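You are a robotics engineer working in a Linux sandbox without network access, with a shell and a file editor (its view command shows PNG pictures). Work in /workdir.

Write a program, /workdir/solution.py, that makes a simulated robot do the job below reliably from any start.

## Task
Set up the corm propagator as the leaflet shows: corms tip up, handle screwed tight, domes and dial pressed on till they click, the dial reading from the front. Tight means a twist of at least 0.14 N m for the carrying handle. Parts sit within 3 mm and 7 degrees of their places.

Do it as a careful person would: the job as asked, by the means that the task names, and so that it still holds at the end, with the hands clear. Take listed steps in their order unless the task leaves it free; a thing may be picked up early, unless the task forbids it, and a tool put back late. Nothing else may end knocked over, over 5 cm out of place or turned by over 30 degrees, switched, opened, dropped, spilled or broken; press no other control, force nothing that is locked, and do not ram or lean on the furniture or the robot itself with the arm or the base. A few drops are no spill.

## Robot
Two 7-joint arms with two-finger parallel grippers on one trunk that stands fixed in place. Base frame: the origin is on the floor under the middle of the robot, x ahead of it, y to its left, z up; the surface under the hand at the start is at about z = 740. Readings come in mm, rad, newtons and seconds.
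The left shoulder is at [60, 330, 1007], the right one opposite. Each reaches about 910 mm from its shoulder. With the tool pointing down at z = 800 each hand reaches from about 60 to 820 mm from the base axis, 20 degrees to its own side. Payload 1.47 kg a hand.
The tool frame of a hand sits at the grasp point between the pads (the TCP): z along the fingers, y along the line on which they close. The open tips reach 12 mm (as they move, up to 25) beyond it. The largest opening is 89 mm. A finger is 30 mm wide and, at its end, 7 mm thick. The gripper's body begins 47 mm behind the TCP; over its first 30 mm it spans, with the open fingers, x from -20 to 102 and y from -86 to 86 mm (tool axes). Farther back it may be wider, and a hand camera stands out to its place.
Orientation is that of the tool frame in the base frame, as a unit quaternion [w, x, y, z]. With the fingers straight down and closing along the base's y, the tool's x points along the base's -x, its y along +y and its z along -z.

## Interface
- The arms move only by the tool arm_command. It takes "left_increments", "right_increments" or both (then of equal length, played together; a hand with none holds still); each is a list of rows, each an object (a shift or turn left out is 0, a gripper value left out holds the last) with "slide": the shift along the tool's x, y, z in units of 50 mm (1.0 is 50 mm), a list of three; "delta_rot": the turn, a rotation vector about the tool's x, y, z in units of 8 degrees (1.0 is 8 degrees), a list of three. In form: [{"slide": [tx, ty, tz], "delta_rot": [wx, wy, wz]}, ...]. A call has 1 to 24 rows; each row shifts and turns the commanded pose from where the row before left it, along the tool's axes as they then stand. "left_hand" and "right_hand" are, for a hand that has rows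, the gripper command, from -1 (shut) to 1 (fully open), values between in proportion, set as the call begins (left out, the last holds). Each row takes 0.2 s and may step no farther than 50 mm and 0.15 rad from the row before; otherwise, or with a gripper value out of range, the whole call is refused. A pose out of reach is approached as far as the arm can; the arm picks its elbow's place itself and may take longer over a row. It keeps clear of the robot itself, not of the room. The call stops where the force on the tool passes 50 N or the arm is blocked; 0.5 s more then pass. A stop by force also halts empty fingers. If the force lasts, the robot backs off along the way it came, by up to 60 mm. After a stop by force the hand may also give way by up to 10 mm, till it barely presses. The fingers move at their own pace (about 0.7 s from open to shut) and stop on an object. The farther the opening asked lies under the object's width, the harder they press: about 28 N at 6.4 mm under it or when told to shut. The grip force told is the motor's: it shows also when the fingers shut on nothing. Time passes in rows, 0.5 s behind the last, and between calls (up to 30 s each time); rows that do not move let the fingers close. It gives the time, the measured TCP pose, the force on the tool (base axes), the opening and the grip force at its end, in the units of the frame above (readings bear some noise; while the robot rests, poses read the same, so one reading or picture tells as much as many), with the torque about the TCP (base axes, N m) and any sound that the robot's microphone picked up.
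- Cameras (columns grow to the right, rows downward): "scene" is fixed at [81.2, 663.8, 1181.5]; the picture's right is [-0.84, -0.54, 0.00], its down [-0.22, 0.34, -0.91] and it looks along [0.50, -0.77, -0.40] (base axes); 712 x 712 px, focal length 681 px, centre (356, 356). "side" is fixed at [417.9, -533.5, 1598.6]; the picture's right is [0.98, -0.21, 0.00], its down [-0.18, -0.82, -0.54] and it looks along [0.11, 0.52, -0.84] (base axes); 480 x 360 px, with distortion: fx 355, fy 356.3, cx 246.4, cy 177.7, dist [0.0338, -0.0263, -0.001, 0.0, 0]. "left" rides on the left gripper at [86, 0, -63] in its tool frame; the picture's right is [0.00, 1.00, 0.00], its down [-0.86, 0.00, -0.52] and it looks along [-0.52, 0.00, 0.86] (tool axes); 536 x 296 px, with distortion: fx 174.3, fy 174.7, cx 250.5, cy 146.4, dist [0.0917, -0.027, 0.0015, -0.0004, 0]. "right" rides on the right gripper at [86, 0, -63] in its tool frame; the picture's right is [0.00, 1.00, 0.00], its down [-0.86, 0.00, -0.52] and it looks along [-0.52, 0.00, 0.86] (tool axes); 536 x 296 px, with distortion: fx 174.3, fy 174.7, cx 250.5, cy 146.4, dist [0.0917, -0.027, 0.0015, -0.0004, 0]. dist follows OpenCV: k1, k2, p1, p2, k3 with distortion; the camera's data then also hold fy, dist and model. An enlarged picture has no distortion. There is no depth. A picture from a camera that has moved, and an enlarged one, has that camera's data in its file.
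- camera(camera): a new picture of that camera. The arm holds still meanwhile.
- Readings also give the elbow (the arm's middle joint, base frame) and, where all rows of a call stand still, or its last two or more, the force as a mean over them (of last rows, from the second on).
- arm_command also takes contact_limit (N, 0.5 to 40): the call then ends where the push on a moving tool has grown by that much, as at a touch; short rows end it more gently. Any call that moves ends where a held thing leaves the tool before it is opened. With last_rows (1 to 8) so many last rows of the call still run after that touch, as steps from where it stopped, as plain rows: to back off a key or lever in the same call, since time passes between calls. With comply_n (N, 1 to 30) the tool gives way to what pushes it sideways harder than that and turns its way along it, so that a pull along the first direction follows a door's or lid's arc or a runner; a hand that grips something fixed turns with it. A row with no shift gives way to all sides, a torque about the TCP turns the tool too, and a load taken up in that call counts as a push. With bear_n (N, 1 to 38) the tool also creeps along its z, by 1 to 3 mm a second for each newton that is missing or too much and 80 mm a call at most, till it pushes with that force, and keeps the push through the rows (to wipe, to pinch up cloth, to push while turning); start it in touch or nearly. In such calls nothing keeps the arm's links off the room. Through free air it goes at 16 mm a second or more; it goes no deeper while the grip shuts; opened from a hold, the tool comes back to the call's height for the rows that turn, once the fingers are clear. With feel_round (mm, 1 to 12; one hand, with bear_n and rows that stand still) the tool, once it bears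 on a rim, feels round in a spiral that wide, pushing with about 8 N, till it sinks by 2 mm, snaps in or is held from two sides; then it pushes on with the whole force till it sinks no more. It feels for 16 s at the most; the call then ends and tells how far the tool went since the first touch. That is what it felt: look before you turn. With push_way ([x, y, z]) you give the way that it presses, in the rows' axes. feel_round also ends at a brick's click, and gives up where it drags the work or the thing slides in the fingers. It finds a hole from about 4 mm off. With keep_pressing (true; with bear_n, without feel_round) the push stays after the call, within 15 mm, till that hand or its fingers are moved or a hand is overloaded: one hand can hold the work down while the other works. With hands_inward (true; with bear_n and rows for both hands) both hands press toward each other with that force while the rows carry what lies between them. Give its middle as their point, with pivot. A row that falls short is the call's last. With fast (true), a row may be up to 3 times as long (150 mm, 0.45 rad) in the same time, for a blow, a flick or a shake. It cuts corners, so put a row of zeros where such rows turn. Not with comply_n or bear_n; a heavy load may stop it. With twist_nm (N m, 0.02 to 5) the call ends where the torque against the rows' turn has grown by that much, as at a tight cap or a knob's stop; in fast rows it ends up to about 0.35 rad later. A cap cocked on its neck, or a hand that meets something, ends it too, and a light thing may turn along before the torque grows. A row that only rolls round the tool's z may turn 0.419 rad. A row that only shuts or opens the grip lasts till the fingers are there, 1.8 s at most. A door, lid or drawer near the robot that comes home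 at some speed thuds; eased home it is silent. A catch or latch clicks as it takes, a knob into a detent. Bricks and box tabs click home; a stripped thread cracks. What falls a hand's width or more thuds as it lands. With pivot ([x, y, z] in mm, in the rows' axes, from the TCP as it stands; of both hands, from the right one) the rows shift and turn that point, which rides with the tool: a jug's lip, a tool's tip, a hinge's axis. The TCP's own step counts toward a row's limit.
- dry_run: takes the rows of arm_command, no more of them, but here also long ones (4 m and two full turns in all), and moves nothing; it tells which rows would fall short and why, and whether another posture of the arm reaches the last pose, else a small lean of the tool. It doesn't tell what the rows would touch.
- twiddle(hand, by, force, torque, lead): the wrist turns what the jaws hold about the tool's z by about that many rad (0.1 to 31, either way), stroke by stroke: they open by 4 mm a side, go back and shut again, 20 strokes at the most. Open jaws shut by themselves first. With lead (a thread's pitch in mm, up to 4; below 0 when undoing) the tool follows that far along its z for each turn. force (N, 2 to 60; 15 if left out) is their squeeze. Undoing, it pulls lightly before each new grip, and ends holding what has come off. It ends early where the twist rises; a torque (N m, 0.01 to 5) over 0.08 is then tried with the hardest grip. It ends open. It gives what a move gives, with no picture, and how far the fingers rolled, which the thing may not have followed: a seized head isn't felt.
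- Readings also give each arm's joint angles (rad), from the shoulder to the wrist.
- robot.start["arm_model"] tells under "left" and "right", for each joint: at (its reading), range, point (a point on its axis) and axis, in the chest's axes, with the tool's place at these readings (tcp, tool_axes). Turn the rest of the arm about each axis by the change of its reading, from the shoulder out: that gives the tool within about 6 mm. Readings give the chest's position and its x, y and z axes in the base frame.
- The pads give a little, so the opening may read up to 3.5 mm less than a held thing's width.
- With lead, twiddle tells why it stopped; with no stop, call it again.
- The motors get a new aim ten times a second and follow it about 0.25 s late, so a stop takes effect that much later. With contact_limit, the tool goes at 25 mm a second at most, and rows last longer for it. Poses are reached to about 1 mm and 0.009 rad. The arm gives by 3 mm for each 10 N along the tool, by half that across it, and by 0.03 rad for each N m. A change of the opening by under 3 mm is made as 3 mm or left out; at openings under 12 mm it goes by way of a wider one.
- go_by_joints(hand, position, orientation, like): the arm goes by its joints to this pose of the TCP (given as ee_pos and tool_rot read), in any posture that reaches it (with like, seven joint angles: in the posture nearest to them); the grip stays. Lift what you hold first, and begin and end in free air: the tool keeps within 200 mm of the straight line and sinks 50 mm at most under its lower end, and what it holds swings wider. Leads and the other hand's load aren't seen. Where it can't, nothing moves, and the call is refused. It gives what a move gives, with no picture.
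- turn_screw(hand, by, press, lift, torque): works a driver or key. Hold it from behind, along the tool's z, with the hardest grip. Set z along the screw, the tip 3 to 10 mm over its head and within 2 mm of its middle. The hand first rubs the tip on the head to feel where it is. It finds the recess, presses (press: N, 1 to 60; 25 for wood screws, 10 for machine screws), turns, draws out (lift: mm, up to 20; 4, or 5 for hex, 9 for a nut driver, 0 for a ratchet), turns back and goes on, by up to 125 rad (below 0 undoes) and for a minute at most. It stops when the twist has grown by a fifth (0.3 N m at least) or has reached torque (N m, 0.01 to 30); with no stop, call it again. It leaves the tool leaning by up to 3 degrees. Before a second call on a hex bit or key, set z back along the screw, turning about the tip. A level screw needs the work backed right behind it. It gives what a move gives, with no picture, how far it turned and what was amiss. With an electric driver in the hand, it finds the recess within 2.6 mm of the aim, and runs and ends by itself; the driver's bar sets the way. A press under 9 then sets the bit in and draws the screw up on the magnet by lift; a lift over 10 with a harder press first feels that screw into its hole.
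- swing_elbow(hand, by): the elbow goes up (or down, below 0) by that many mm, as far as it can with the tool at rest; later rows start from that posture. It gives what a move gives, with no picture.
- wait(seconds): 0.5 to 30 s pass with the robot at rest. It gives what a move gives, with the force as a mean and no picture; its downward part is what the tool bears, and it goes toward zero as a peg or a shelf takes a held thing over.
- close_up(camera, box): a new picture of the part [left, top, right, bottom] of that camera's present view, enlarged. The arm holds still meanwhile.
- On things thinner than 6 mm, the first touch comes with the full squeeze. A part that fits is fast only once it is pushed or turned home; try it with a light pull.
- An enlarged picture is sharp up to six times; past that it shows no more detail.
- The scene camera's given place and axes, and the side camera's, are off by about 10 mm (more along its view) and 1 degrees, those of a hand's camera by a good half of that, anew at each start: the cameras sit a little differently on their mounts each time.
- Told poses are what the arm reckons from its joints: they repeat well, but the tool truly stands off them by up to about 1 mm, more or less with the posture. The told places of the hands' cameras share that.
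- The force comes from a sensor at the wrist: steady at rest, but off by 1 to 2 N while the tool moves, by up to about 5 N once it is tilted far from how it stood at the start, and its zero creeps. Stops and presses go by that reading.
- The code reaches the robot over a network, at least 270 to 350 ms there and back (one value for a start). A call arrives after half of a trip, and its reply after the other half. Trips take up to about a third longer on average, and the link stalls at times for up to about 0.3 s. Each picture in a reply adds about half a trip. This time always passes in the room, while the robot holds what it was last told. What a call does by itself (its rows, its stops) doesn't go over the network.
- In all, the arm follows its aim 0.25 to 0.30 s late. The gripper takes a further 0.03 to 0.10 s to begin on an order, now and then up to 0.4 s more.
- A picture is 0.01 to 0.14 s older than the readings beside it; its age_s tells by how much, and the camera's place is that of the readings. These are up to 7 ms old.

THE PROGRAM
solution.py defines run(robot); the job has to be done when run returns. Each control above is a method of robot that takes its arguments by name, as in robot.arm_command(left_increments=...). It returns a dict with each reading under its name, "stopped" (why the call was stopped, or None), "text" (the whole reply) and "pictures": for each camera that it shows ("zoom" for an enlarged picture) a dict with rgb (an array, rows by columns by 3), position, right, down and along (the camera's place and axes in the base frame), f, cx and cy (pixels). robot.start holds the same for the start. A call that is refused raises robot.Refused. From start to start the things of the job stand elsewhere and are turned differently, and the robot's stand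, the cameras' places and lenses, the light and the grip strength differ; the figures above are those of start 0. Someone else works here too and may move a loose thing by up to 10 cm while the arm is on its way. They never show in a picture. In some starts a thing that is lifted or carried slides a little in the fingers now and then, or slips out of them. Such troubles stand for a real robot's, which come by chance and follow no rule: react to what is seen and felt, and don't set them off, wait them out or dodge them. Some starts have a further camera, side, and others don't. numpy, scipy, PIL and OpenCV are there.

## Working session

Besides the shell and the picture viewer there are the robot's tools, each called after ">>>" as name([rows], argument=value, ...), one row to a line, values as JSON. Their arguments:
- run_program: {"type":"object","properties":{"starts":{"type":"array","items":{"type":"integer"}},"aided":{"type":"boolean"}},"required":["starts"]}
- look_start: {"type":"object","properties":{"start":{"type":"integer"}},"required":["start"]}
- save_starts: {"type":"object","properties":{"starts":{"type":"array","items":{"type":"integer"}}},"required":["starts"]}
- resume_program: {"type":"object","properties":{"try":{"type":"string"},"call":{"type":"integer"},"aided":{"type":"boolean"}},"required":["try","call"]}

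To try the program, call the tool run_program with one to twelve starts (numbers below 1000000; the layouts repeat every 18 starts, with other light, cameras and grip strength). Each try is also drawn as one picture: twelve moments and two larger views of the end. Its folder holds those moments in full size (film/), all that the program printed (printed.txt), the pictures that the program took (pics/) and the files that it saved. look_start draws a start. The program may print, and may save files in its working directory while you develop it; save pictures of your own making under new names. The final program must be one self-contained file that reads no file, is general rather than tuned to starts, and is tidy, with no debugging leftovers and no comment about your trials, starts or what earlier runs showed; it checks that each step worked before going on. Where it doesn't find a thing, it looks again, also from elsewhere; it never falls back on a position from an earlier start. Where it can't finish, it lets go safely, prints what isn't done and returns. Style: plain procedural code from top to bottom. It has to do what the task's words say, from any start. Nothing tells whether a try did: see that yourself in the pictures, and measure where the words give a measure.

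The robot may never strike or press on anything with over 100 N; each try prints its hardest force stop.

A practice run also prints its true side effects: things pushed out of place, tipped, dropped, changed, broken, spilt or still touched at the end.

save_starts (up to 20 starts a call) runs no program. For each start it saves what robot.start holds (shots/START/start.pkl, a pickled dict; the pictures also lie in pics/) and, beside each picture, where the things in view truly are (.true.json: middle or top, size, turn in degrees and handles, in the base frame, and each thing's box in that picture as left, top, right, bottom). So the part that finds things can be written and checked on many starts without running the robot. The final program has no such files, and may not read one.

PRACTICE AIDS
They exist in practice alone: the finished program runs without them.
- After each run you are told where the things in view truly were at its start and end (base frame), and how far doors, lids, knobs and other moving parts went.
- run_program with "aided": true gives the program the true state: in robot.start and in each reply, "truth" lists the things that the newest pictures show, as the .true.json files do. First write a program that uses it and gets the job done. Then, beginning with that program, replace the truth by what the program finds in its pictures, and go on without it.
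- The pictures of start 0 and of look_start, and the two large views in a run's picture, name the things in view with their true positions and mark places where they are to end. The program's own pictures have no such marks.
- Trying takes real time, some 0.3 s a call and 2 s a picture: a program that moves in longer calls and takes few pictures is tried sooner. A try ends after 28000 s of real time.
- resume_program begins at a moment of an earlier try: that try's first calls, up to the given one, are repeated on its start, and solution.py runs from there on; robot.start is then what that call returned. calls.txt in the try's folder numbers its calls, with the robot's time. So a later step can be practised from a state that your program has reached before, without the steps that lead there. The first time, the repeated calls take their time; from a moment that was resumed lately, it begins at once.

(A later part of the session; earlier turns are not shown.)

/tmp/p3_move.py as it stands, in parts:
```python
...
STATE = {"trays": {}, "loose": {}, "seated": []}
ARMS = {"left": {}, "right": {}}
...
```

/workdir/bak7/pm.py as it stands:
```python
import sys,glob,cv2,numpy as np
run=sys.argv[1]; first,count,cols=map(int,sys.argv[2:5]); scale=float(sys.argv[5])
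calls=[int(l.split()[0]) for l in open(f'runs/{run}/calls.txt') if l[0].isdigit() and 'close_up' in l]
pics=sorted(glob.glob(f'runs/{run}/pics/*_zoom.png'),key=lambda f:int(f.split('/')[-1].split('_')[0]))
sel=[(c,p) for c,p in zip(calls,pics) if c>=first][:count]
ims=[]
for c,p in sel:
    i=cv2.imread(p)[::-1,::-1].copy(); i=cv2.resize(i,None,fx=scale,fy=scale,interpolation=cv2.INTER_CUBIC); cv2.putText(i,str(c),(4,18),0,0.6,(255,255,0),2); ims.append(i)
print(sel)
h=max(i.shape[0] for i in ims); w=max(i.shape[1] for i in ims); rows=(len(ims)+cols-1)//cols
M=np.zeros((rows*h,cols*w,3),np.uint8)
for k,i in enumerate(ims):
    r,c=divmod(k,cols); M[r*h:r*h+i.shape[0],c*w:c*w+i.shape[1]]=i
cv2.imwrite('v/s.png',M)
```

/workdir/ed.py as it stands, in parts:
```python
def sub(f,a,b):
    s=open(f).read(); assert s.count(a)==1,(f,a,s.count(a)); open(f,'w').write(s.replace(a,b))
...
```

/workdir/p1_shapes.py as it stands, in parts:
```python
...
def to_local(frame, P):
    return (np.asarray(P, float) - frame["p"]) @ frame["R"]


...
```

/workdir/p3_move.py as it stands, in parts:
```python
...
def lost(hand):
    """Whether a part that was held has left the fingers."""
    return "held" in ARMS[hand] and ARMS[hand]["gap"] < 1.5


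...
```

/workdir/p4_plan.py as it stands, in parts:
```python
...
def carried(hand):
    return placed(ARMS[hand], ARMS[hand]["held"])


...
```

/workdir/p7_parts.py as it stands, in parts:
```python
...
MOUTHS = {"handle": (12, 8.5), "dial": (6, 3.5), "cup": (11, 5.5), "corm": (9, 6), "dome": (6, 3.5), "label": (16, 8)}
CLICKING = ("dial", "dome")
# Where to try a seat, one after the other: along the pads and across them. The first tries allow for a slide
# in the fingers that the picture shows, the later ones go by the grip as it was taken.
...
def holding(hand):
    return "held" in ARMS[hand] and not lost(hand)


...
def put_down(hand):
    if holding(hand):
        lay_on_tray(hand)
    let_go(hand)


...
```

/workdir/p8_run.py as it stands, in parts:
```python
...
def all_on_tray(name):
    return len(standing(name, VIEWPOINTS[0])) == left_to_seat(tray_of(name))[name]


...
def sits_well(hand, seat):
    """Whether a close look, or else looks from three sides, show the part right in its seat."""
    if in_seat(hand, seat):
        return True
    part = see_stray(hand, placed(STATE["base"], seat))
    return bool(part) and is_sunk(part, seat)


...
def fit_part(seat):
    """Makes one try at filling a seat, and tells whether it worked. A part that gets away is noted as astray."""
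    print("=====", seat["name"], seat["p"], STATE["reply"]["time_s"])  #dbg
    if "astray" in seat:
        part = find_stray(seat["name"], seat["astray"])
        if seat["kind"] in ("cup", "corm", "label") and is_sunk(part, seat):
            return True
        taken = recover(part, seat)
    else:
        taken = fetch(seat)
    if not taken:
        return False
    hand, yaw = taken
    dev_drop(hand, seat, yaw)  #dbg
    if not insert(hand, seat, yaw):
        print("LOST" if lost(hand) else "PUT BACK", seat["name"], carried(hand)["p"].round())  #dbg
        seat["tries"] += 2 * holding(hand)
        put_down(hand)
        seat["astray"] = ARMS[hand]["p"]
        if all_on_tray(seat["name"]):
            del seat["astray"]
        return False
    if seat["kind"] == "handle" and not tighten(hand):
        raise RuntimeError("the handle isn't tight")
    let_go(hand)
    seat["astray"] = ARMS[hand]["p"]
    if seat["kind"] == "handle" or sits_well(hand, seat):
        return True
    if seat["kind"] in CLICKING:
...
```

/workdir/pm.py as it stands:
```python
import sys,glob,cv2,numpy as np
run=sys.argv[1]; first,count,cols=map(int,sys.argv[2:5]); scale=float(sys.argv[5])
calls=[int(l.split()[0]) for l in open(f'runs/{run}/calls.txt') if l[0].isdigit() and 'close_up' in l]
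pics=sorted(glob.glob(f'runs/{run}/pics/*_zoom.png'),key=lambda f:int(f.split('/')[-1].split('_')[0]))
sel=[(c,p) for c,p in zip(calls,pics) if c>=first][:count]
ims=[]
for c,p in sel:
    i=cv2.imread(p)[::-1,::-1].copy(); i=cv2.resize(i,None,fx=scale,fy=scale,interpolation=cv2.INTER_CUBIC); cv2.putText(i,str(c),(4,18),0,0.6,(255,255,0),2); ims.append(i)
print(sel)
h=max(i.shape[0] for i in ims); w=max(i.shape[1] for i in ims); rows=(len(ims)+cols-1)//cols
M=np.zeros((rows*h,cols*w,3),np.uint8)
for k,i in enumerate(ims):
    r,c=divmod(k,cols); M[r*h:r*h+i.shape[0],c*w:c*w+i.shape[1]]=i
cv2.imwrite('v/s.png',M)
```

View /workdir/v/s.png

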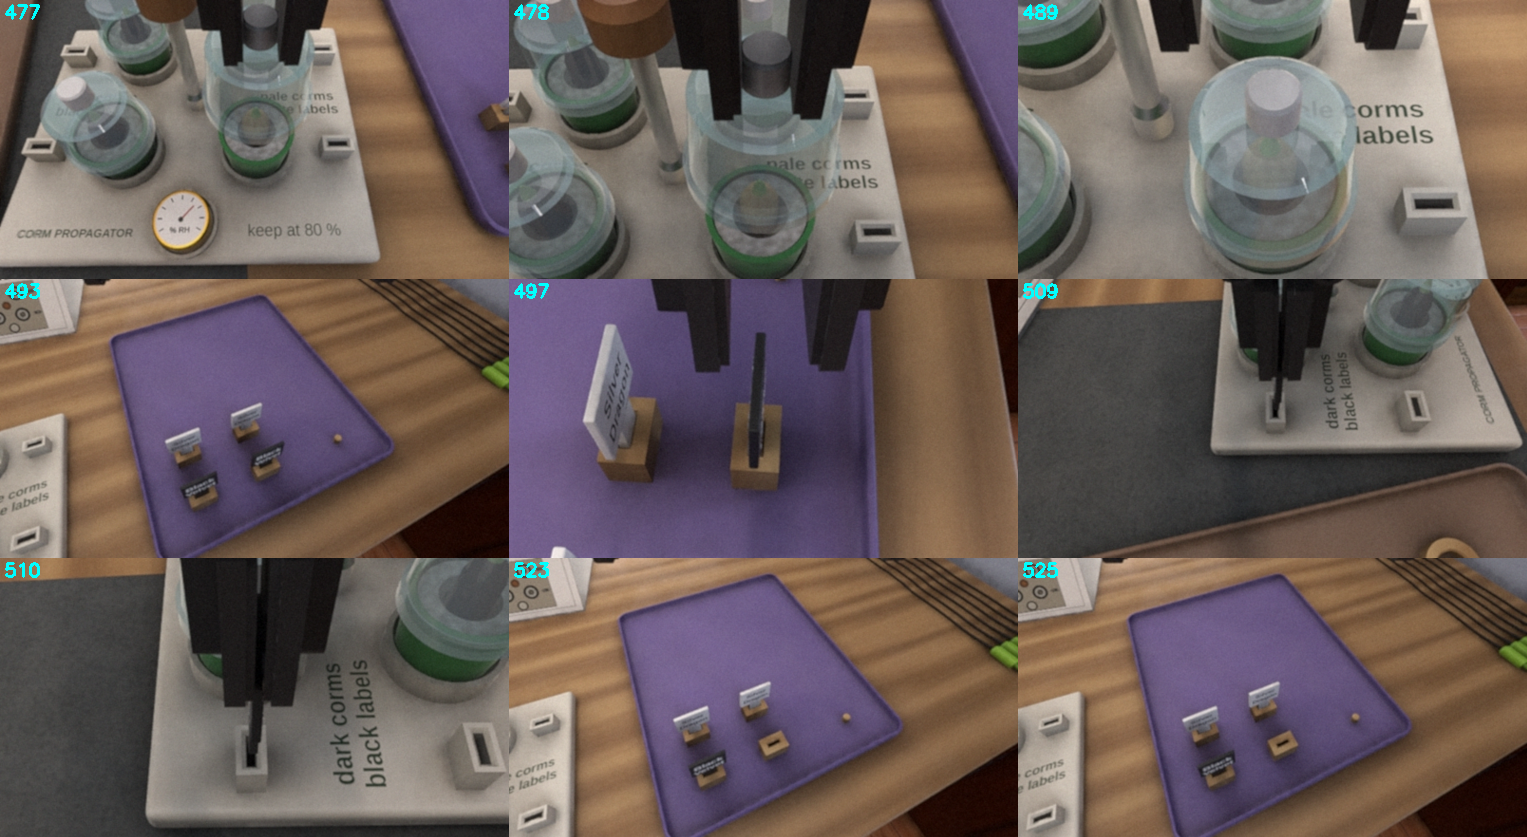

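```bash
cd /workdir && python3 pm.py 058_start1011 774 24 4 0.72 > /dev/null; cat p2c_stray.py; cat p7b_recover.py
```

```text
# ---------------------------------------------------------------- finding a part that lies anyhow
RANDOM = np.random.default_rng(0)


def height_of(kind):
    return max(column[2] for column in COLUMNS[kind])


def middle_of(part):
    return to_world(part, height_of(part["kind"]) / 2 * UP)


def silhouettes(kind):
    """Sixty edge samples round a part's middle, as they show from each 15 degrees between its top and its foot."""
    part, table = {"kind": kind, "p": -height_of(kind) / 2 * UP, "R": np.eye(3)}, []
    for angle in np.radians(np.arange(7.5, 180, 15)):
        eye = (0, 300, 0) if kind == "label" else (300 * np.sin(angle), 0, 300 * np.cos(angle))
        E = visible_edges({"p": np.array(eye), "hands": []}, part, [], clip=False)
        table.append(E[np.linspace(0, len(E) - 1, 60).astype(int), :6])
    return np.array(table)


def likeness(view, clues, name, table, middles, turns):
    """How much the picture looks like the part in each of these poses."""
    kind, (edges, colours) = name.split()[-1], clues
    eye = unit(np.einsum("ni,nij->nj", view["p"] - middles, turns))
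    if kind != "label":
        turns = turns @ Rot.from_rotvec(np.arctan2(eye[:, 1], eye[:, 0])[:, None] * UP).as_matrix()
    E, back = table[(np.degrees(np.arccos(eye[:, 2])) / 15.01).astype(int)], turns.transpose(0, 2, 1)
    score = edge_score(view, edges, middles[:, None] + E[..., :3] @ back, E[..., 3:] @ back)
    for colour, wanted, P in STRAY_MARKS[name]:
        share = sample(colours[colour], project(view, middles[:, None] + (P - height_of(kind) / 2 * UP) @ back)).mean(1)
        score *= 0.2 + 0.8 * (share if wanted else 1 - share)
    if kind == "dial":  # of its two ends, only the face is pale
        end = np.sign(eye[:, 2, None, None]) * disc(height_of(kind) / 2, 8)
        pale = sample(colours["pale"], project(view, middles[:, None] + end @ back)).mean(1)
        score *= 1 - 0.7 * ramp(np.abs(eye[:, 2]), 0.1, 0.4) * np.abs(pale - (eye[:, 2] > 0))
    return score * (0.3 + 0.7 * ramp(np.abs(eye[:, 1]), 0.1, 0.4) if kind == "label" else 1)


def shaken(middles, turns, shift, degrees):
    """The poses, each moved and turned a little at random."""
    jolt = Rot.from_rotvec(RANDOM.normal(size=middles.shape) * degrees, degrees=True).as_matrix()
    return middles + RANDOM.normal(size=middles.shape) * shift, jolt @ turns


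def skin(part, rings=40, count=24):
    """Points all over a part."""
    if part["kind"] == "label":
        return to_world(part, outline(part, None)[::24 // count, :3])
    heights, radii = np.array(PROFILES[part["kind"]], float).T
    levels = np.linspace(0.5, heights[-1] - 0.5, rings)
    return to_world(part, np.vstack([disc(z, np.interp(z, heights, radii), count) for z in levels]))


def landings(kind, spot, reach, things):
    """Many poses in which a part may have come to rest within reach of a spot, upright or toppled."""
    ticks = np.arange(-reach, reach, 2.0)
    floor = np.stack(np.broadcast_arrays(spot[0] + ticks, spot[1] + ticks[:, None], TABLE + 60), -1)
    for _ in range(8):
        floor[..., 2] -= np.maximum(room(floor, things), 0)
    body = skin({"kind": kind, "p": -height_of(kind) / 2 * UP, "R": np.eye(3)}, 6, 6)
    ground, floor = ndimage.maximum_filter(floor[..., 2], 2), floor.reshape(-1, 3)

    def resting(middles, turns):
        P = body @ turns.transpose(0, 2, 1)
        under = sample(ground, (middles[:, None, :2] + P[..., :2] - floor[0, :2]) / 2)
        return np.c_[middles[:, :2], (np.maximum(under, TABLE) - P[..., 2]).max(1)]

    poses = [(floor + height_of(kind) / 2 * UP, Rot.from_rotvec(RANDOM.uniform(0, 7, (len(floor), 1)) * UP).as_matrix())]
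    for _ in range(8 if kind in ("label", "handle") else 4):
        turns = Rot.from_quat(RANDOM.normal(size=(len(floor), 4))).as_matrix()
        middles = resting(floor, turns)
        for degrees in (40, 30, 25, 20, 15, 12, 10, 8, 6, 5):
            tried = shaken(middles, turns, 0, degrees)[1]
            rested = resting(middles, tried)
            better = rested[:, 2] < middles[:, 2]
            middles[better], turns[better] = rested[better], tried[better]
        poses.append((middles, turns))
    return [np.concatenate(values) for values in zip(*poses)]


def room(P, things):
    """How far each point is from the table and from these things."""
    return np.min([P[..., 2] - TABLE] + [distance(thing, P) for thing in things], 0)


def unexplained(view, slack, things):
    """The picture's evidence, with busy patterns and the edges that known things account for dimmed."""
    edges, colours = evidence(view, slack)
    edges = np.maximum(edges - cv2.GaussianBlur(edges.mean(0), (0, 0), 6 + 2 * slack), 0) * 1.2
    dimmed = np.zeros(edges.shape, np.float32)
    for middle, half in hand_boxes(OPEN)[5:]:
        corners = to_world(view["hands"][0], middle + (half + 1) * (2 * np.indices((2, 2, 2)).reshape(3, -1).T - 1))
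        for layer in [*edges, *colours.values()]:
            cv2.fillConvexPoly(layer, cv2.convexHull(np.rint(project(view, corners)).astype(np.int32)), 0)
    for E in view.setdefault("known", [visible_edges(view, dict(thing, rough=True), []) for thing in things]):
        for P, way in zip(E[:, :3], E[:, 3:6]):
            a, b = project(view, [P - 2 * way, P + 2 * way])
            layer = round(np.arctan2(a[0] - b[0], b[1] - a[1]) * 8 / np.pi) % 8
            cv2.line(dimmed[layer], np.rint(a).astype(int), np.rint(b).astype(int), 0.6, int(2 * slack + 2))
    return edges * (1 - np.maximum(dimmed, np.maximum(np.roll(dimmed, 1, 0), np.roll(dimmed, -1, 0)))), colours


def credit(part):
    return part["match"] ** 2 * part["score"]


def spot_stray(views, name, middles, turns, things, slacks):
    """Narrows many guesses at a part's pose down to the few that the pictures bear out, best first."""
    kind = name.split()[-1]
    table, solid = silhouettes(kind), [thing for thing in things if thing["kind"] != "hand"]
    for slack in slacks:
        scores = []
        for view in views:
            clues = unexplained(view, max(1.0, slack * view["f"] / np.linalg.norm(view["p"] - middles.mean(0))), things)
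            scores.append(np.concatenate([likeness(view, clues, name, table, middles[i:i + 5000], turns[i:i + 5000])
                                          for i in range(0, len(middles), 5000)]))
        score = np.sort(scores, 0)[-2:].prod(0) ** 0.5 * (0.5 + np.min(scores, 0))
        score *= 1 - 0.5 * ramp(middles[:, 0] - STATE["leaflet"], -10, 20)  # the leaflet has pictures of the parts
        order = np.argsort(-score)[:4000]
        body = np.r_[table[5, ::5, :3], table[5, ::5, :3] * (-1, -1, 1), [(0, 0, 0)]]
        sunk = -room(middles[order, None] + body @ turns[order].transpose(0, 2, 1), solid).min(1)
        score[order] *= ramp(sunk, slack + 4, slack)
        order = order[np.argsort(-score[order])]
        cells = np.round(np.c_[middles[order] / 20, turns[order, :, 2]])
        best = order[np.sort(np.unique(cells, axis=0, return_index=True)[1])][:int(12 + 20 * slack)]
        scored = zip(middles[best], turns[best], score[best])
        middles, turns = shaken(np.repeat(middles[best], 250, 0), np.repeat(turns[best], 250, 0), 0.7 * slack, 3 * slack)
    found, spread = [], (3, 3, 3, 8, 8, 8 * (kind == "label"))
    for middle, R, score in scored:
        if len(found) < 6 and sum(np.linalg.norm(middle_of(other) - middle) < 20 for other in found) < 3:
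            part = {"name": name, "kind": kind, "p": middle - R @ UP * height_of(kind) / 2, "R": R, "score": score}
            found.append(fit(part, views, spread, (2.5, 1.5, 1, 0.8), things, R, middle))
    return sorted(found, key=credit, reverse=True)


# ---------------------------------------------------------------- going after a part that has slipped away
# Turn of the hand, how far it stands back and up, and its tilt, for three looks at one spot.
ANGLES = [(20, 0, 200, -20), (20, 90, 180, 5), (110, 70, 180, 5)]


def known():
    """All the things whose places are known, and a hand that holds a part out."""
    parts = [part for part in loose() if not part.get("unseen")]
    stands = [placed(part, stand) for part in parts for stand in STANDS.get(part["kind"], [])]
    things = [STATE["base"], *STATE["trays"].values()] + seated() + parts + stands + STATE["stands"]
    return [dict(thing, parts=[]) for thing in things] + [tool(hand) for hand in ARMS if "held" in ARMS[hand]]


def hand_for(spot):
    return "left" if spot[1] > 0 else "right"


def look_round(hand, spot, size):
    """Pictures of a spot from three sides."""
    use(hand)
    views = []
    for angle in ANGLES:
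        look_from(hand, np.r_[spot[:2], max(spot[2], TABLE + 20)], *angle)
        views.append(look(hand, ball(spot, size)))
    return views


def see_stray(hand, guess):
    """A part's pose by close looks from three sides, or None if they don't show it there."""
    views = look_round(hand, middle_of(guess), max(height_of(guess["kind"]), 50) + 45)
    turns = np.array([guess["R"]] * 4 + [guess["R"] @ np.diag([1, -1, -1])]).repeat(4000, 0)
    poses = shaken(np.tile(middle_of(guess), (len(turns), 1)), turns, 5, 12)
    part = spot_stray(views, guess["name"], *poses, known(), (2, 1.2, 0.7))[0]
    spread = (3, 3, 3, 4, 4, 4 * (guess["kind"] == "label"))
    direct = dict(part, p=guess["p"], R=guess["R"])
    direct = fit(direct, views, spread, (5, 3, 2, 1.2, 0.8), known(), guess["R"], middle_of(guess))
    if direct["match"] > part["match"] + 0.03 and direct["R"][:, 2] @ part["R"][:, 2] > 0:
        part = direct
    part["p"] = part["p"] + np.clip(-room(skin(part), [*STATE["trays"].values(), STATE["base"]]).min(), 0, 2) * UP
    for view in views if part["kind"] == "dial" else []:
        part = read_dial(view, part)
    for v in views: v["world"] = known(); v["guess"] = guess; show("close", v, [part], known())  #dbg
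    print("close", fmt(part), "score %.2f" % part["score"], true(part))  #dbg
    least = 0.05 if part["kind"] == "label" and part["match"] > 0.72 else 0.09
    return part if part["match"] > 0.58 and credit(part) > least else None


def apart_from(part, others):
    return [other for other in others if np.linalg.norm(middle_of(other) - middle_of(part)) > 20]


def find_stray(name, spot):
    """Looks for a part round a spot, then over the rest of the table, and last wherever a faint sign of it showed."""
    places, faint = [STATE["base"]["p"] + (70, 0, 0)] + [tray["p"] for tray in STATE["trays"].values()], []
    for place in [spot] + sorted(places, key=lambda place: np.linalg.norm(place - spot)):
        place = np.r_[place[:2], TABLE + 20]
        views = look_round(hand_for(place), place, 300)
        guesses = spot_stray(views, name, *landings(name.split()[-1], place, 180, known()), known(), (3.5, 2.5, 1.5, 1))
        for v in views: v["world"] = known(); v["guess"] = guesses[0]; show("wide", v, guesses[:1], known())  #dbg
        print("wide", [(middle_of(g).round().tolist(), round(lean_of(g["R"])), round(float(g["score"]), 2), round(g["match"], 2)) for g in guesses[:3]])  #dbg
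        for _ in range(2):
            if guesses and guesses[0]["score"] > 0.09:
                part = see_stray(hand_for(guesses[0]["p"]), guesses[0])
                if part:
                    return part
                guesses = apart_from(guesses[0], guesses)
        faint += guesses
    for _ in range(4):
        guess = max(faint, key=credit, default=None)
        part = guess and see_stray(hand_for(guess["p"]), guess)
        if part:
            return part
        faint = apart_from(guess, faint)
    raise RuntimeError("a %s has gone astray and wasn't found" % name)


def pinch(points, tips, yaw, tilt):
    """The TCP for shutting on a part with the fingertips about at 'tips', and the part's width there."""
    R = orient(yaw, tilt)
    x, y, z = ((points - tips) @ R).T
    y, well_inside = (y[(np.abs(x) < 13) & (z < depth)] for depth in (0.5, -2.5))
    if len(well_inside) < 12 or np.ptp(y) > min(np.ptp(well_inside) + 1, OPEN - 12) or z.min() < -55:
        return None
    return {"p": tips + R @ (0, (y.min() + y.max()) / 2, -tip_z(np.ptp(y))), "width": np.ptp(y), "gap": np.ptp(y) + 9}


def ways_to_hold(part):
    """Grips on a part that lies anyhow: by its top to seat it, by its side to hand it over, or any to move it.
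    A grip's slant is the hand's tilt at which the part would stand upright."""
    kind, axis, points = part["kind"], part["R"][:, 2], skin(part)
    levels, least, most = SIDE_GRIPS[kind]
    guide = part["R"][:, 1] if kind == "label" and axis[2] > 0.65 else axis
    for yaw in np.degrees(np.arctan2(guide[1], guide[0])) + np.arange(0, 360, 10):
        along = np.abs(turn(yaw)[:, 1] @ part["R"])
        x, _, z = turn(-yaw) @ axis
        lean = np.degrees(np.arctan2(x, z))
        frame = turn(yaw) @ Rot.from_euler("y", lean, degrees=True).as_matrix()
        spin = yaw_of(frame.T @ part["R"])

        def squared(level, spin):
            """The part as the pads will turn it."""
            return dict(part, p=to_world(part, level * UP) - level * frame[:, 2], R=frame @ turn(spin))

        tips, width, opening = GRIPS[kind]
        if along[1] > 0.8 and along[0] < 0.1 if kind == "label" else along[2] < 0.2:
            held = squared(tips + 4, 0 if kind == "label" else spin)
            for slant in [0] if kind == "handle" else range(-30, 31, 5):
                p = held["p"] + frame @ grip_point({"kind": kind, "p": np.zeros(3)}, 0, slant)
                yield {"way": "top", "part": held, "p": p, "yaw": yaw, "tilt": slant - lean, "slant": slant, "spin": spin,
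                       "width": width, "gap": min(opening, width + 13), "spare": 1, "skew": along[2]}
        slants = np.sign(lean) * np.arange(75, 106, 5) if along[2] < 0.2 and 35 < abs(lean) < 145 else []
        for level, slant in product(levels, slants):
            held = squared(level, spin)
            past_axis = to_world(held, level * UP) + most * orient(yaw, slant - lean)[:, 2]
            grip = pinch(skin(held), past_axis, yaw, slant - lean)
            if grip:
                yield dict(grip, way="side", part=held, yaw=yaw, tilt=slant - lean, slant=slant, spare=most - least + 1,
                           skew=along[2] + 0.06 * levels.index(level))
        if (along.max() if kind == "label" else max(along[2], 1 - along[2] ** 2)) < 0.96:
            continue
        for depth in {most, min(most, middle_of(part)[2] + 14 - points[:, 2].max())} if axis[2] ** 2 > 0.4 else [most]:
            for shift, tilt in product(range(-20, 21, 10), (0, -20, 20)):
                grip = pinch(points, middle_of(part) + orient(yaw, tilt) @ (shift, 0, depth), yaw, tilt)
                if grip:
                    skew = 0.5 * np.sqrt(1 - along.max() ** 2) * (kind == "label") + along[2] * (1.1 - along[2])
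                    skew += abs(shift) / 200 + (20 - tilt) / 80 * (axis[2] < -0.7)
                    yield dict(grip, way="any", part=part, yaw=yaw, tilt=tilt, spare=most - least + 1, skew=skew)


def room_for(grip, things):
    """How much room the open hand has on its way down to a grip."""
    tips = [(x, side * (grip["gap"] / 2 + y), tip_z(grip["gap"]))
            for x, y, side in product(range(-15, 16, 3), (0, 3.5, 7), (-1, 1))]
    P = np.r_[hand_points(grip["gap"]), tips] @ orient(grip["yaw"], grip["tilt"]).T + grip["p"]
    P = np.vstack([P + (grip["spare"] - 1 + up) * UP for up in (0, 10, 22, 36, 55)])
    leaflet = max(STATE["leaflet"], middle_of(grip["part"])[0] + 20) + 0.4 * (P[:, 2] - TABLE)
    return min(room(P, things).min(), (leaflet + 5 - P[:, 0]).min())


def alike(grip, other):
    return np.linalg.norm(grip["p"] - other["p"]) < 12 and abs(wrap(2 * (grip["yaw"] - other["yaw"]))) < 50


def plan_stray(part, goal, hands):
    """The best grip on a stray part, or None if there is no room for any."""
    kind, options, ends = part["kind"], [], {}
    things = [thing for thing in known() if distance(thing, middle_of(part)) < 130]
    points, at_goal = hand_points(GRIPS[kind][2]), columns(goal["p"])
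    for grip in ways_to_hold(part):
        for hand in hands if abs(grip["tilt"]) <= 40 else []:
            merit = {"top": 18, "side": 9, "any": 0}[grip["way"]] + RANDOM.uniform() - 12 * grip["skew"]
            merit -= 0.06 * abs(grip["tilt"]) + 0.3 * strain(hand, grip["p"], grip["yaw"], grip["tilt"]) ** 1.2
            merit -= 10 * sum(alike(grip, missed) for missed in STATE["missed"])
            if grip["way"] == "top":
                turns = {"dial": [-grip["spin"]], "label": [0, 180]}.get(kind, range(0, 360, 10))
                yaws = [heading(hand, goal["p"]) - 22] if kind == "handle" else yaw_of(goal["R"]) + np.array(turns)
                key = (hand, grip["slant"], yaws[0])
                if key not in ends:
                    ends[key] = max((comfort(hand, goal, yaw, grip["slant"], points, at_goal), yaw) for yaw in yaws)
                merit += 0.7 * min(ends[key][0] - 10, 0) - 0.08 * abs(grip["slant"])
                grip = dict(grip, goal_yaw=ends[key][1])
            elif grip["way"] == "side":
                merit -= 0.1 * abs(abs(grip["slant"]) - 90) + (SIDE[hand] * goal["p"][1] > 0)
            options.append(dict(grip, hand=hand, merit=merit))
    best = {"merit": -30}
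    for grip in sorted(options, key=lambda grip: -grip["merit"]):
        if grip["merit"] + 4 > best["merit"]:
            space = room_for(grip, things)
            merit = grip["merit"] + min(space, 4) + 12 * min(space, 0)
            if merit > best["merit"]:
                best = dict(grip, merit=merit)
    print("stray plan", {k: (np.round(v, 1).tolist() if not isinstance(v, str) else v) for k, v in best.items() if k != "part"})  #dbg
    return best if "hand" in best else None


def seize(grip):
    """Tries a grip on a stray part; one that fails is noted, so that the next try goes another way."""
    hand = grip["hand"]
    use(hand)
    if (travel(hand, grip["p"] + 45 * UP, grip["yaw"], grip["tilt"], grip["gap"])
            and grasp(hand, grip["part"], grip["p"], grip["width"], grip["spare"])):
        return True
    STATE["missed"].append(grip)
    return False


def hand_over(giver, goal):
    """Turns the held part upright over the base's side, and has the other hand take it from above. Tells that grip."""
    arm, taker, side = ARMS[giver], OTHER[giver], SIDE[giver]
    tilt = np.clip(upright_tilt(giver), -90, 90)
    x, y, _ = STATE["base"]["p"]
    spot = np.r_[min(x - 15, 565), (0, 915) if goal["kind"] == "handle" else (np.clip(y + 100 * side, -150, 150), 945)]
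    if not travel(giver, spot, -90 * side * np.sign(tilt), 0) or move(giver, tilt=tilt)["stopped"] or lost(giver):
        return None
    st(giver, "held out")  #dbg
    for _ in range(3):
        part = see_stray(taker, carried(giver)) if holding(giver) else None
        grip = part and plan_stray(part, goal, [taker])
        if grip and grip["way"] == "top" and seize(grip):
            move(giver, gap=arm.pop("held")["opening"] + 6)
            st(taker, "taken over")  #dbg
            move(giver, arm["aim"] + (0, 60 * side, 0), step=10)
            move(giver, arm["aim"] + (0, 170 * side, 0))
            move(giver, tilt=0)
            park(giver)
            return grip
    park(taker)
    move(giver, tilt=0)
    return None


def recover(part, seat):
    """Gets a stray part upright into a hand. Tells the hand and its yaw for the seat, or None."""
    seat["astray"], goal = part["p"], placed(STATE["base"], seat)
    grip = plan_stray(part, goal, ARMS)
    if not grip or not seize(grip) or not lift(grip["hand"]):
        return None
    hand = grip["hand"]
    if grip["way"] != "top":
        grip = grip["way"] == "side" and holding(hand) and hand_over(hand, goal)
    if not grip:
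        put_down(hand)
        seat["astray"] = ARMS[hand]["p"]
    return grip and (grip["hand"], grip["goal_yaw"])
```

View /workdir/v/s.png

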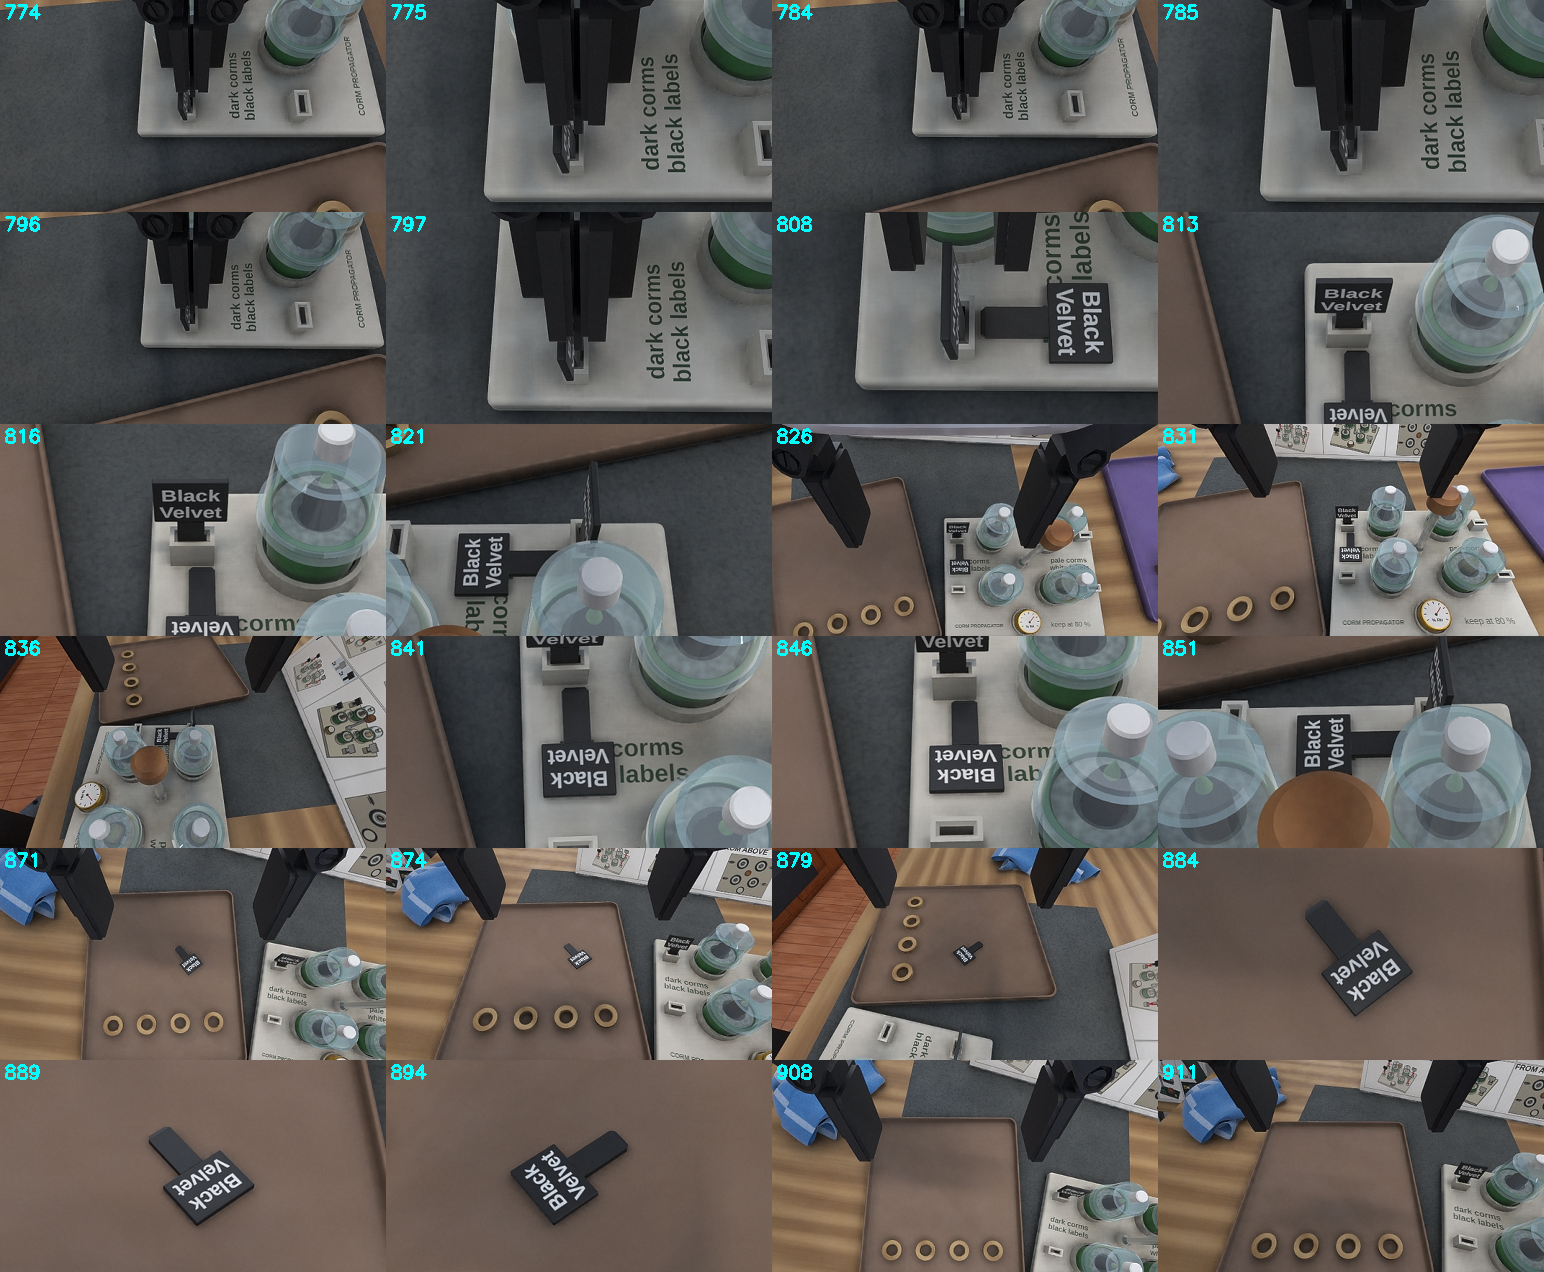

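```bash
cd /workdir && python3 pm.py 058_start1011 916 24 4 0.72 > /dev/null;  awk '$1>=894 && $1<=910' runs/058_start1011/calls.txt | awk '{printf "%s:%s:%s  ", $1,$2,$4} END{print ""}'; cat dbg.py | head -120; cat mkx.sh mk.sh
```

```text
894:1852.2:close_up  895:1858.5:arm_command  896:1860.9:arm_command  897:1862.3:arm_command  898:1863.8:arm_command  899:1867.2:arm_command  900:1868.9:arm_command  901:1870.5:arm_command  902:1872.6:arm_command  903:1875.3:arm_command  904:1876.8:arm_command  905:1878.9:arm_command  906:1881.4:arm_command  907:1883.0:arm_command  908:1883.4:close_up  909:1885.7:arm_command  910:1887.1:arm_command  


import pickle, time
DBG = {"n": 0}
import builtins
def print(*a):
    with open("log.txt", "a") as f: builtins.print(*a, file=f)
def trace(r):
    press = [l for l in r["text"].split("\n") if "hardest press" in l or "heard" in l]
    with open("trace.txt", "a") as f:
        builtins.print(r["time_s"], *[(h, r[h + "_ee_pos"], r[h + "_elbow"], r[h + "_joint angles"]) for h in ("left", "right")], press, file=f)
def overlay(view, things, k=1.5, others=None):
    im = cv2.resize(np.ascontiguousarray(view["rgb"][..., ::-1]), None, fx=k, fy=k, interpolation=cv2.INTER_CUBIC)
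    for t in things:
        E = visible_edges(view, t, others if others is not None else [])
        for u in (project(view, E[:, :3]) if len(E) else []):
            cv2.circle(im, (int(((u[0] + .5) * k - .5) * 16), int(((u[1] + .5) * k - .5) * 16)), 16, (0, 0, 255), -1, cv2.LINE_AA, 4)
    return np.ascontiguousarray(im[::-1, ::-1])
def show(tag, view, things, others=None):
    DBG["n"] += 1
    im = overlay(view, things, others=others)
    cv2.putText(im, f"{DBG['n']} {tag} " + " ".join(f"{t.get('match', 0):.2f}" for t in things[:4]), (4, 18), 0, 0.6, (255, 255, 0), 2)
    cv2.imwrite(f"d{DBG['n']:03d}_{tag}.jpg", im, [1, 88])
    v = dict(view, rgb=cv2.imencode(".png", view["rgb"])[1])
    pickle.dump((v, things, others), open(f"d{DBG['n']:03d}_{tag}.pkl", "wb"))
def unshow(path):
    v, things, others = pickle.load(open(path, "rb"))
    v["rgb"] = cv2.imdecode(v["rgb"], 1)
    return v, things, others
def fmt(t):
    return f"{t['kind']} {np.round(t['p'], 2).tolist()} yaw {yaw_of(t['R']):.2f} lean {lean_of(t['R']):.2f} match {t.get('match', 0):.2f}/{t.get('count', 0)}"
def st(h, tag=""):
    a = ARMS[h]; r = STATE["reply"]
    extra = [l for l in r["text"].split("\n") if not any(k in l for k in ("_ee_pos", "_tool_rot", "_ft_force", "_torque", "_finger_gap", "_gripper_force", "_joint a", "_elbow", "chest", "time_s", "mean force", "allow a turn"))]
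    print("  ", tag, r["time_s"], a["p"].round(1).tolist(), "e", (a["p"] - a["aim"]).round(1).tolist(), "yaw %.1f" % a["yaw"], "F", a["force"].round(1).tolist(), "T", r[h + "_torque"], "gap", a["gap"], r[h + "_gripper_force"], "j3,7", a["joints"][2], a["joints"][6], (r["stopped"] or "")[:90], [e[:150] for e in extra if not e.startswith(("stops so far", "stopped in row"))])
def checkpoint(tag, **more):
    pickle.dump((ARMS, {k: v for k, v in STATE.items() if k not in ("robot", "reply")}, more), open(f"cp_{tag}.pkl", "wb")); print("CHECKPOINT", tag, STATE["reply"]["time_s"])
    if tag == str(globals().get("STOP")): raise RuntimeError("dev stop")
def restore(robot, path):
    import glob
    arms, state, more = pickle.load(open(glob.glob("/workdir/runs/" + path)[0], "rb"))
    for h in ARMS: ARMS[h].update(arms[h])
    STATE.update(state); STATE["robot"] = robot
    for s in STATE["seated"]: s.setdefault("tries", 1)
    STATE["leaflet"] = max(tray["p"][0] for tray in STATE["trays"].values()) + TRAY[0] + 25
    note(robot.wait(seconds=0.5))
    if "ASTRAY" in globals():
        for h in ARMS: ARMS[h].pop("yaw"); take_aim_from_reading(h)
    return more
def true(thing):
    T = DBG.get("truth")
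    if not T: return ""
    if isinstance(T, dict): T = T["things"]
    T = [t for t in T if t["name"].split()[-1] == thing["kind"]]
    if not T: return ""
    mid = thing["p"] + thing["R"][:, 2] * {"cup": 18, "corm": 17, "dome": 26, "label": 25, "dial": 8.6, "handle": 57.4}.get(thing["kind"], 0)
    t = min(T, key=lambda t: np.linalg.norm(np.array(t["centre"]) - mid))
    return "TRUE-EST %s yaw %s tilt %s" % ((np.array(t["centre"]) - mid).round(1).tolist(), t.get("yaw"), t.get("tilt"))
def things_true():
    T = DBG.get("truth") or []
    return T["things"] if isinstance(T, dict) else T
def dev_drop(hand, seat, yaw):
    i = len(STATE["seated"])
    if i not in globals().get("DROPS", []): return
    DROPS.remove(i); rng = np.random.default_rng([SEED, i, int(STATE["leaflet"])])
    arm, kind = ARMS[hand], seat["kind"]
    hover = (45 if kind == "dome" else MOUTHS[kind][0] + 15) * UP
    held = arm["held"]; tilt = upright_tilt(hand)
    p = to_world(STATE["base"], seat["p"]) + hover - orient(yaw, tilt) @ held["p"]
    yaw = wrist_yaw(hand, p, yaw)
    across = route(hand, np.r_[p, yaw, tilt], hand_points(arm["gap"], held))
    follow(hand, shaft(hand, arm["aim"], arm["yaw"], arm["tilt"], across[0, 2])[1:], step=25)
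    k = len(across) - (rng.integers(3, 6) if rng.random() < 0.5 else rng.integers(3, max(4, len(across) - 2)))
    follow(hand, across[1:k], step=25)
    follow(hand, across[k:k + 3], gap=min(OPEN, arm["gap"] + 30), step=25)
    move(hand, gap=0); print("FORCED DROP")
cat p1_shapes.py p2_fit.py p2b_find.py p2c_stray.py dbg.py p3_move.py p4_plan.py p5_look.py p6_base.py p7_parts.py p7b_recover.py p8_run.py $1 > solution.py; echo "RESUME = '$2'" >> solution.py; echo "$3" >> solution.py; python3 -m py_compile solution.py
cat p1_shapes.py p2_fit.py p2b_find.py p2c_stray.py dbg.py p3_move.py p4_plan.py p5_look.py p6_base.py p7_parts.py p7b_recover.py p8_run.py > solution.py; echo "RESUME = '$1'" >> solution.py; python3 -m py_compile solution.py
```

View /workdir/v/s.png

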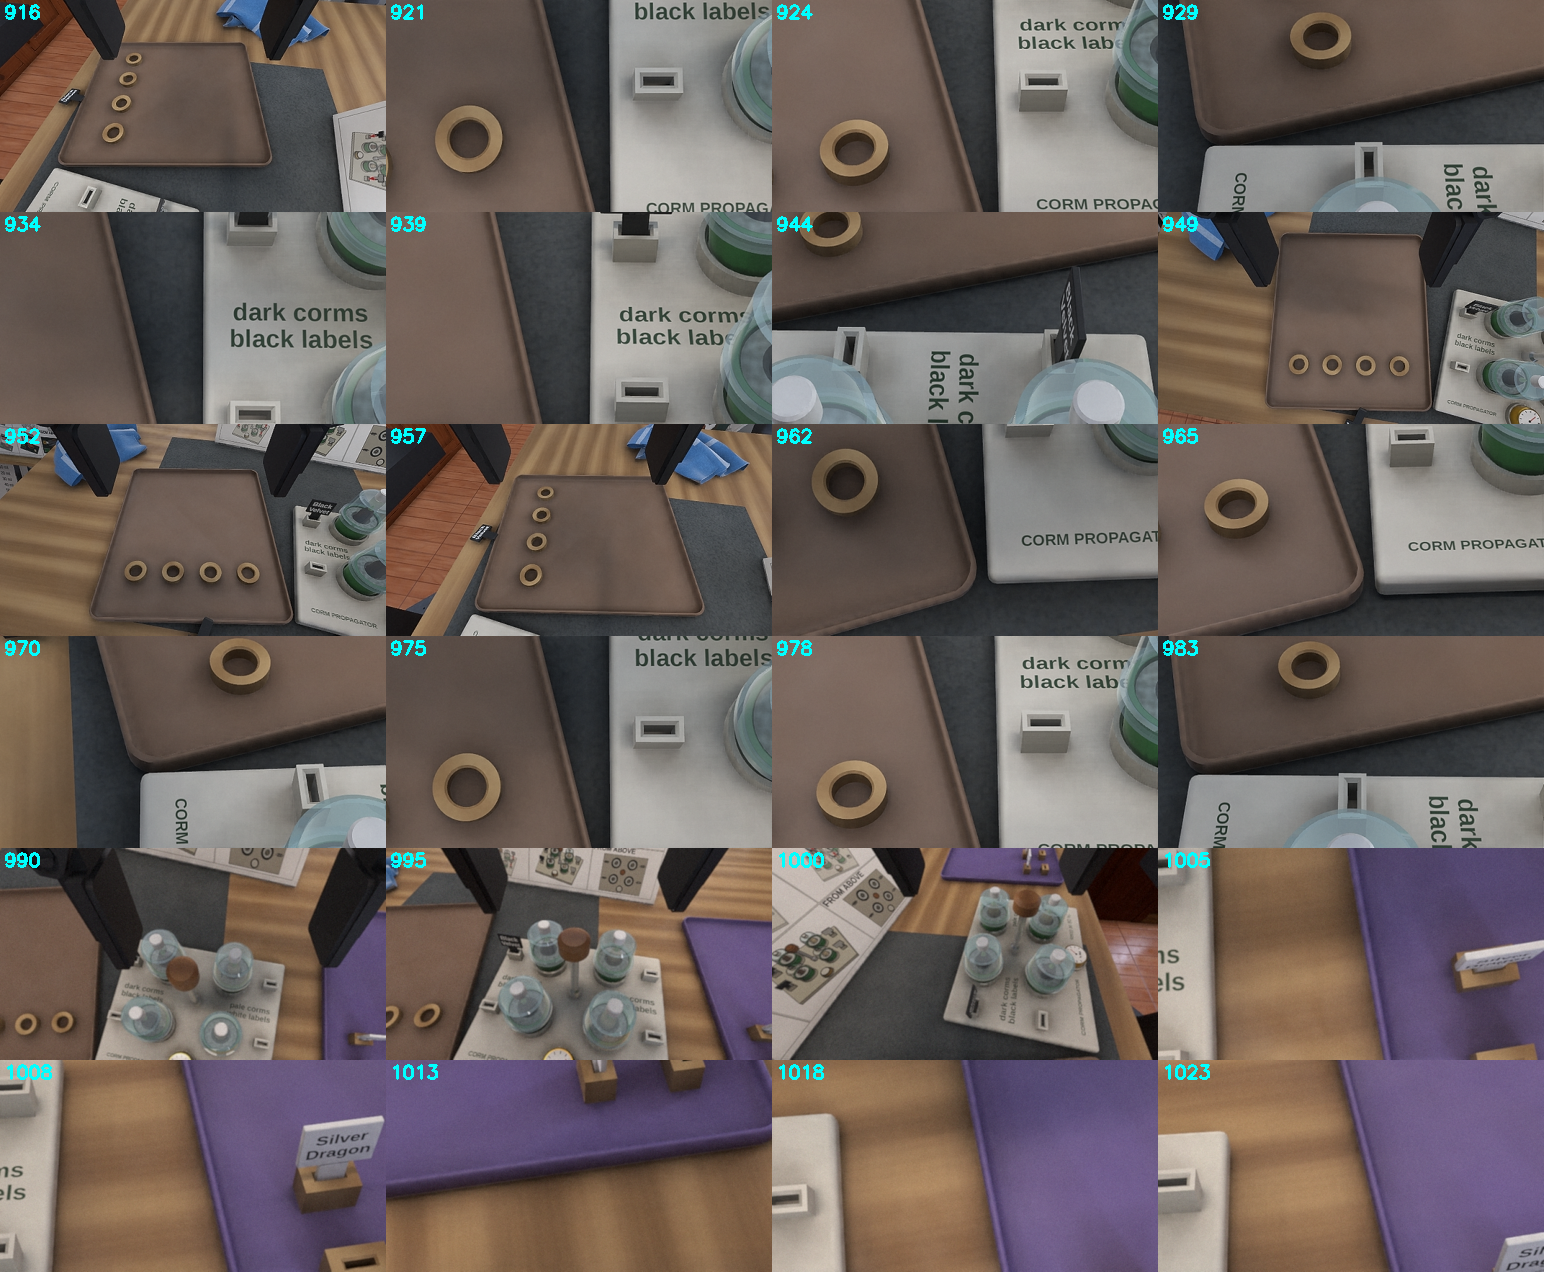

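```bash
cd /workdir && cat > e1.py <<'E'
from ed import *
sub("p8_run.py", '''        seat["tries"] += 2 * holding(hand)
        put_down(hand)
        seat["astray"] = ARMS[hand]["p"]
        if all_on_tray(seat["name"]):
''', '''        fell_at_seat = lost(hand) and np.linalg.norm((to_local(STATE["base"], carried(hand)["p"]) - seat["p"])[:2]) < 30
        seat["tries"] += 2 * holding(hand)
        put_down(hand)
        seat["astray"] = ARMS[hand]["p"]
        if fell_at_seat:
            return seat["kind"] in RESTING and sits_well(hand, seat)
        if all_on_tray(seat["name"]):
''')
sub("p8_run.py", '''seat["kind"] in ("cup", "corm", "label") and is_sunk''', '''seat["kind"] in RESTING and is_sunk''')
sub("p7_parts.py", '''CLICKING = ("dial", "dome")
''', '''CLICKING, RESTING = ("dial", "dome"), ("cup", "corm", "label")
''')
sub("p7b_recover.py", '''    for place in [spot] + sorted(places, key=lambda place: np.linalg.norm(place - spot)):
''', '''    places.sort(key=lambda place: np.linalg.norm(place - spot))
    for place in [spot] + places + [place - (130, 0, 0) for place in places]:
''')
E
python3 e1.py && sh mk.sh && cat cp.py && cat x40.py x42.py | head -40; grep -n "def begin" -A22 p3_move.py
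```

```text
import sys,re
run,tag=sys.argv[1:3]
t=[float(l.split()[-1]) for l in open(f'runs/{run}/log.txt') if l.startswith(f'CHECKPOINT {tag} ')][0]
print([l.split()[0] for l in open(f'runs/{run}/calls.txt') if l[0].isdigit() and float(l.split()[1])<=t+0.05][-1])
_see_part = see_part
ERR = [2.3, 4, 0, 3.5, 0, 5]
def see_part(hand, part, others):
    s = _see_part(hand, part, others)
    if s and ERR: s = dict(s, R=s["R"] @ turn(ERR.pop(0)))
    return s
_seats = seats
def seats():
    todo = _seats()
    STATE["seated"] = todo[:9]
    return todo
157:def begin(robot):
158-    if RESUME: return restore(robot, RESUME)  #dbg
159-    STATE["robot"] = robot
160-    note(robot.start)
161-    for hand, arm in ARMS.items():
162-        take_aim_from_reading(hand)
163-        lens = make_view(robot.start["pictures"][hand])
164-        arm.update(lens=lens, white=np.ones(3), mount={"p": to_local(arm, lens["p"]), "R": arm["R"].T @ lens["R"]})
```

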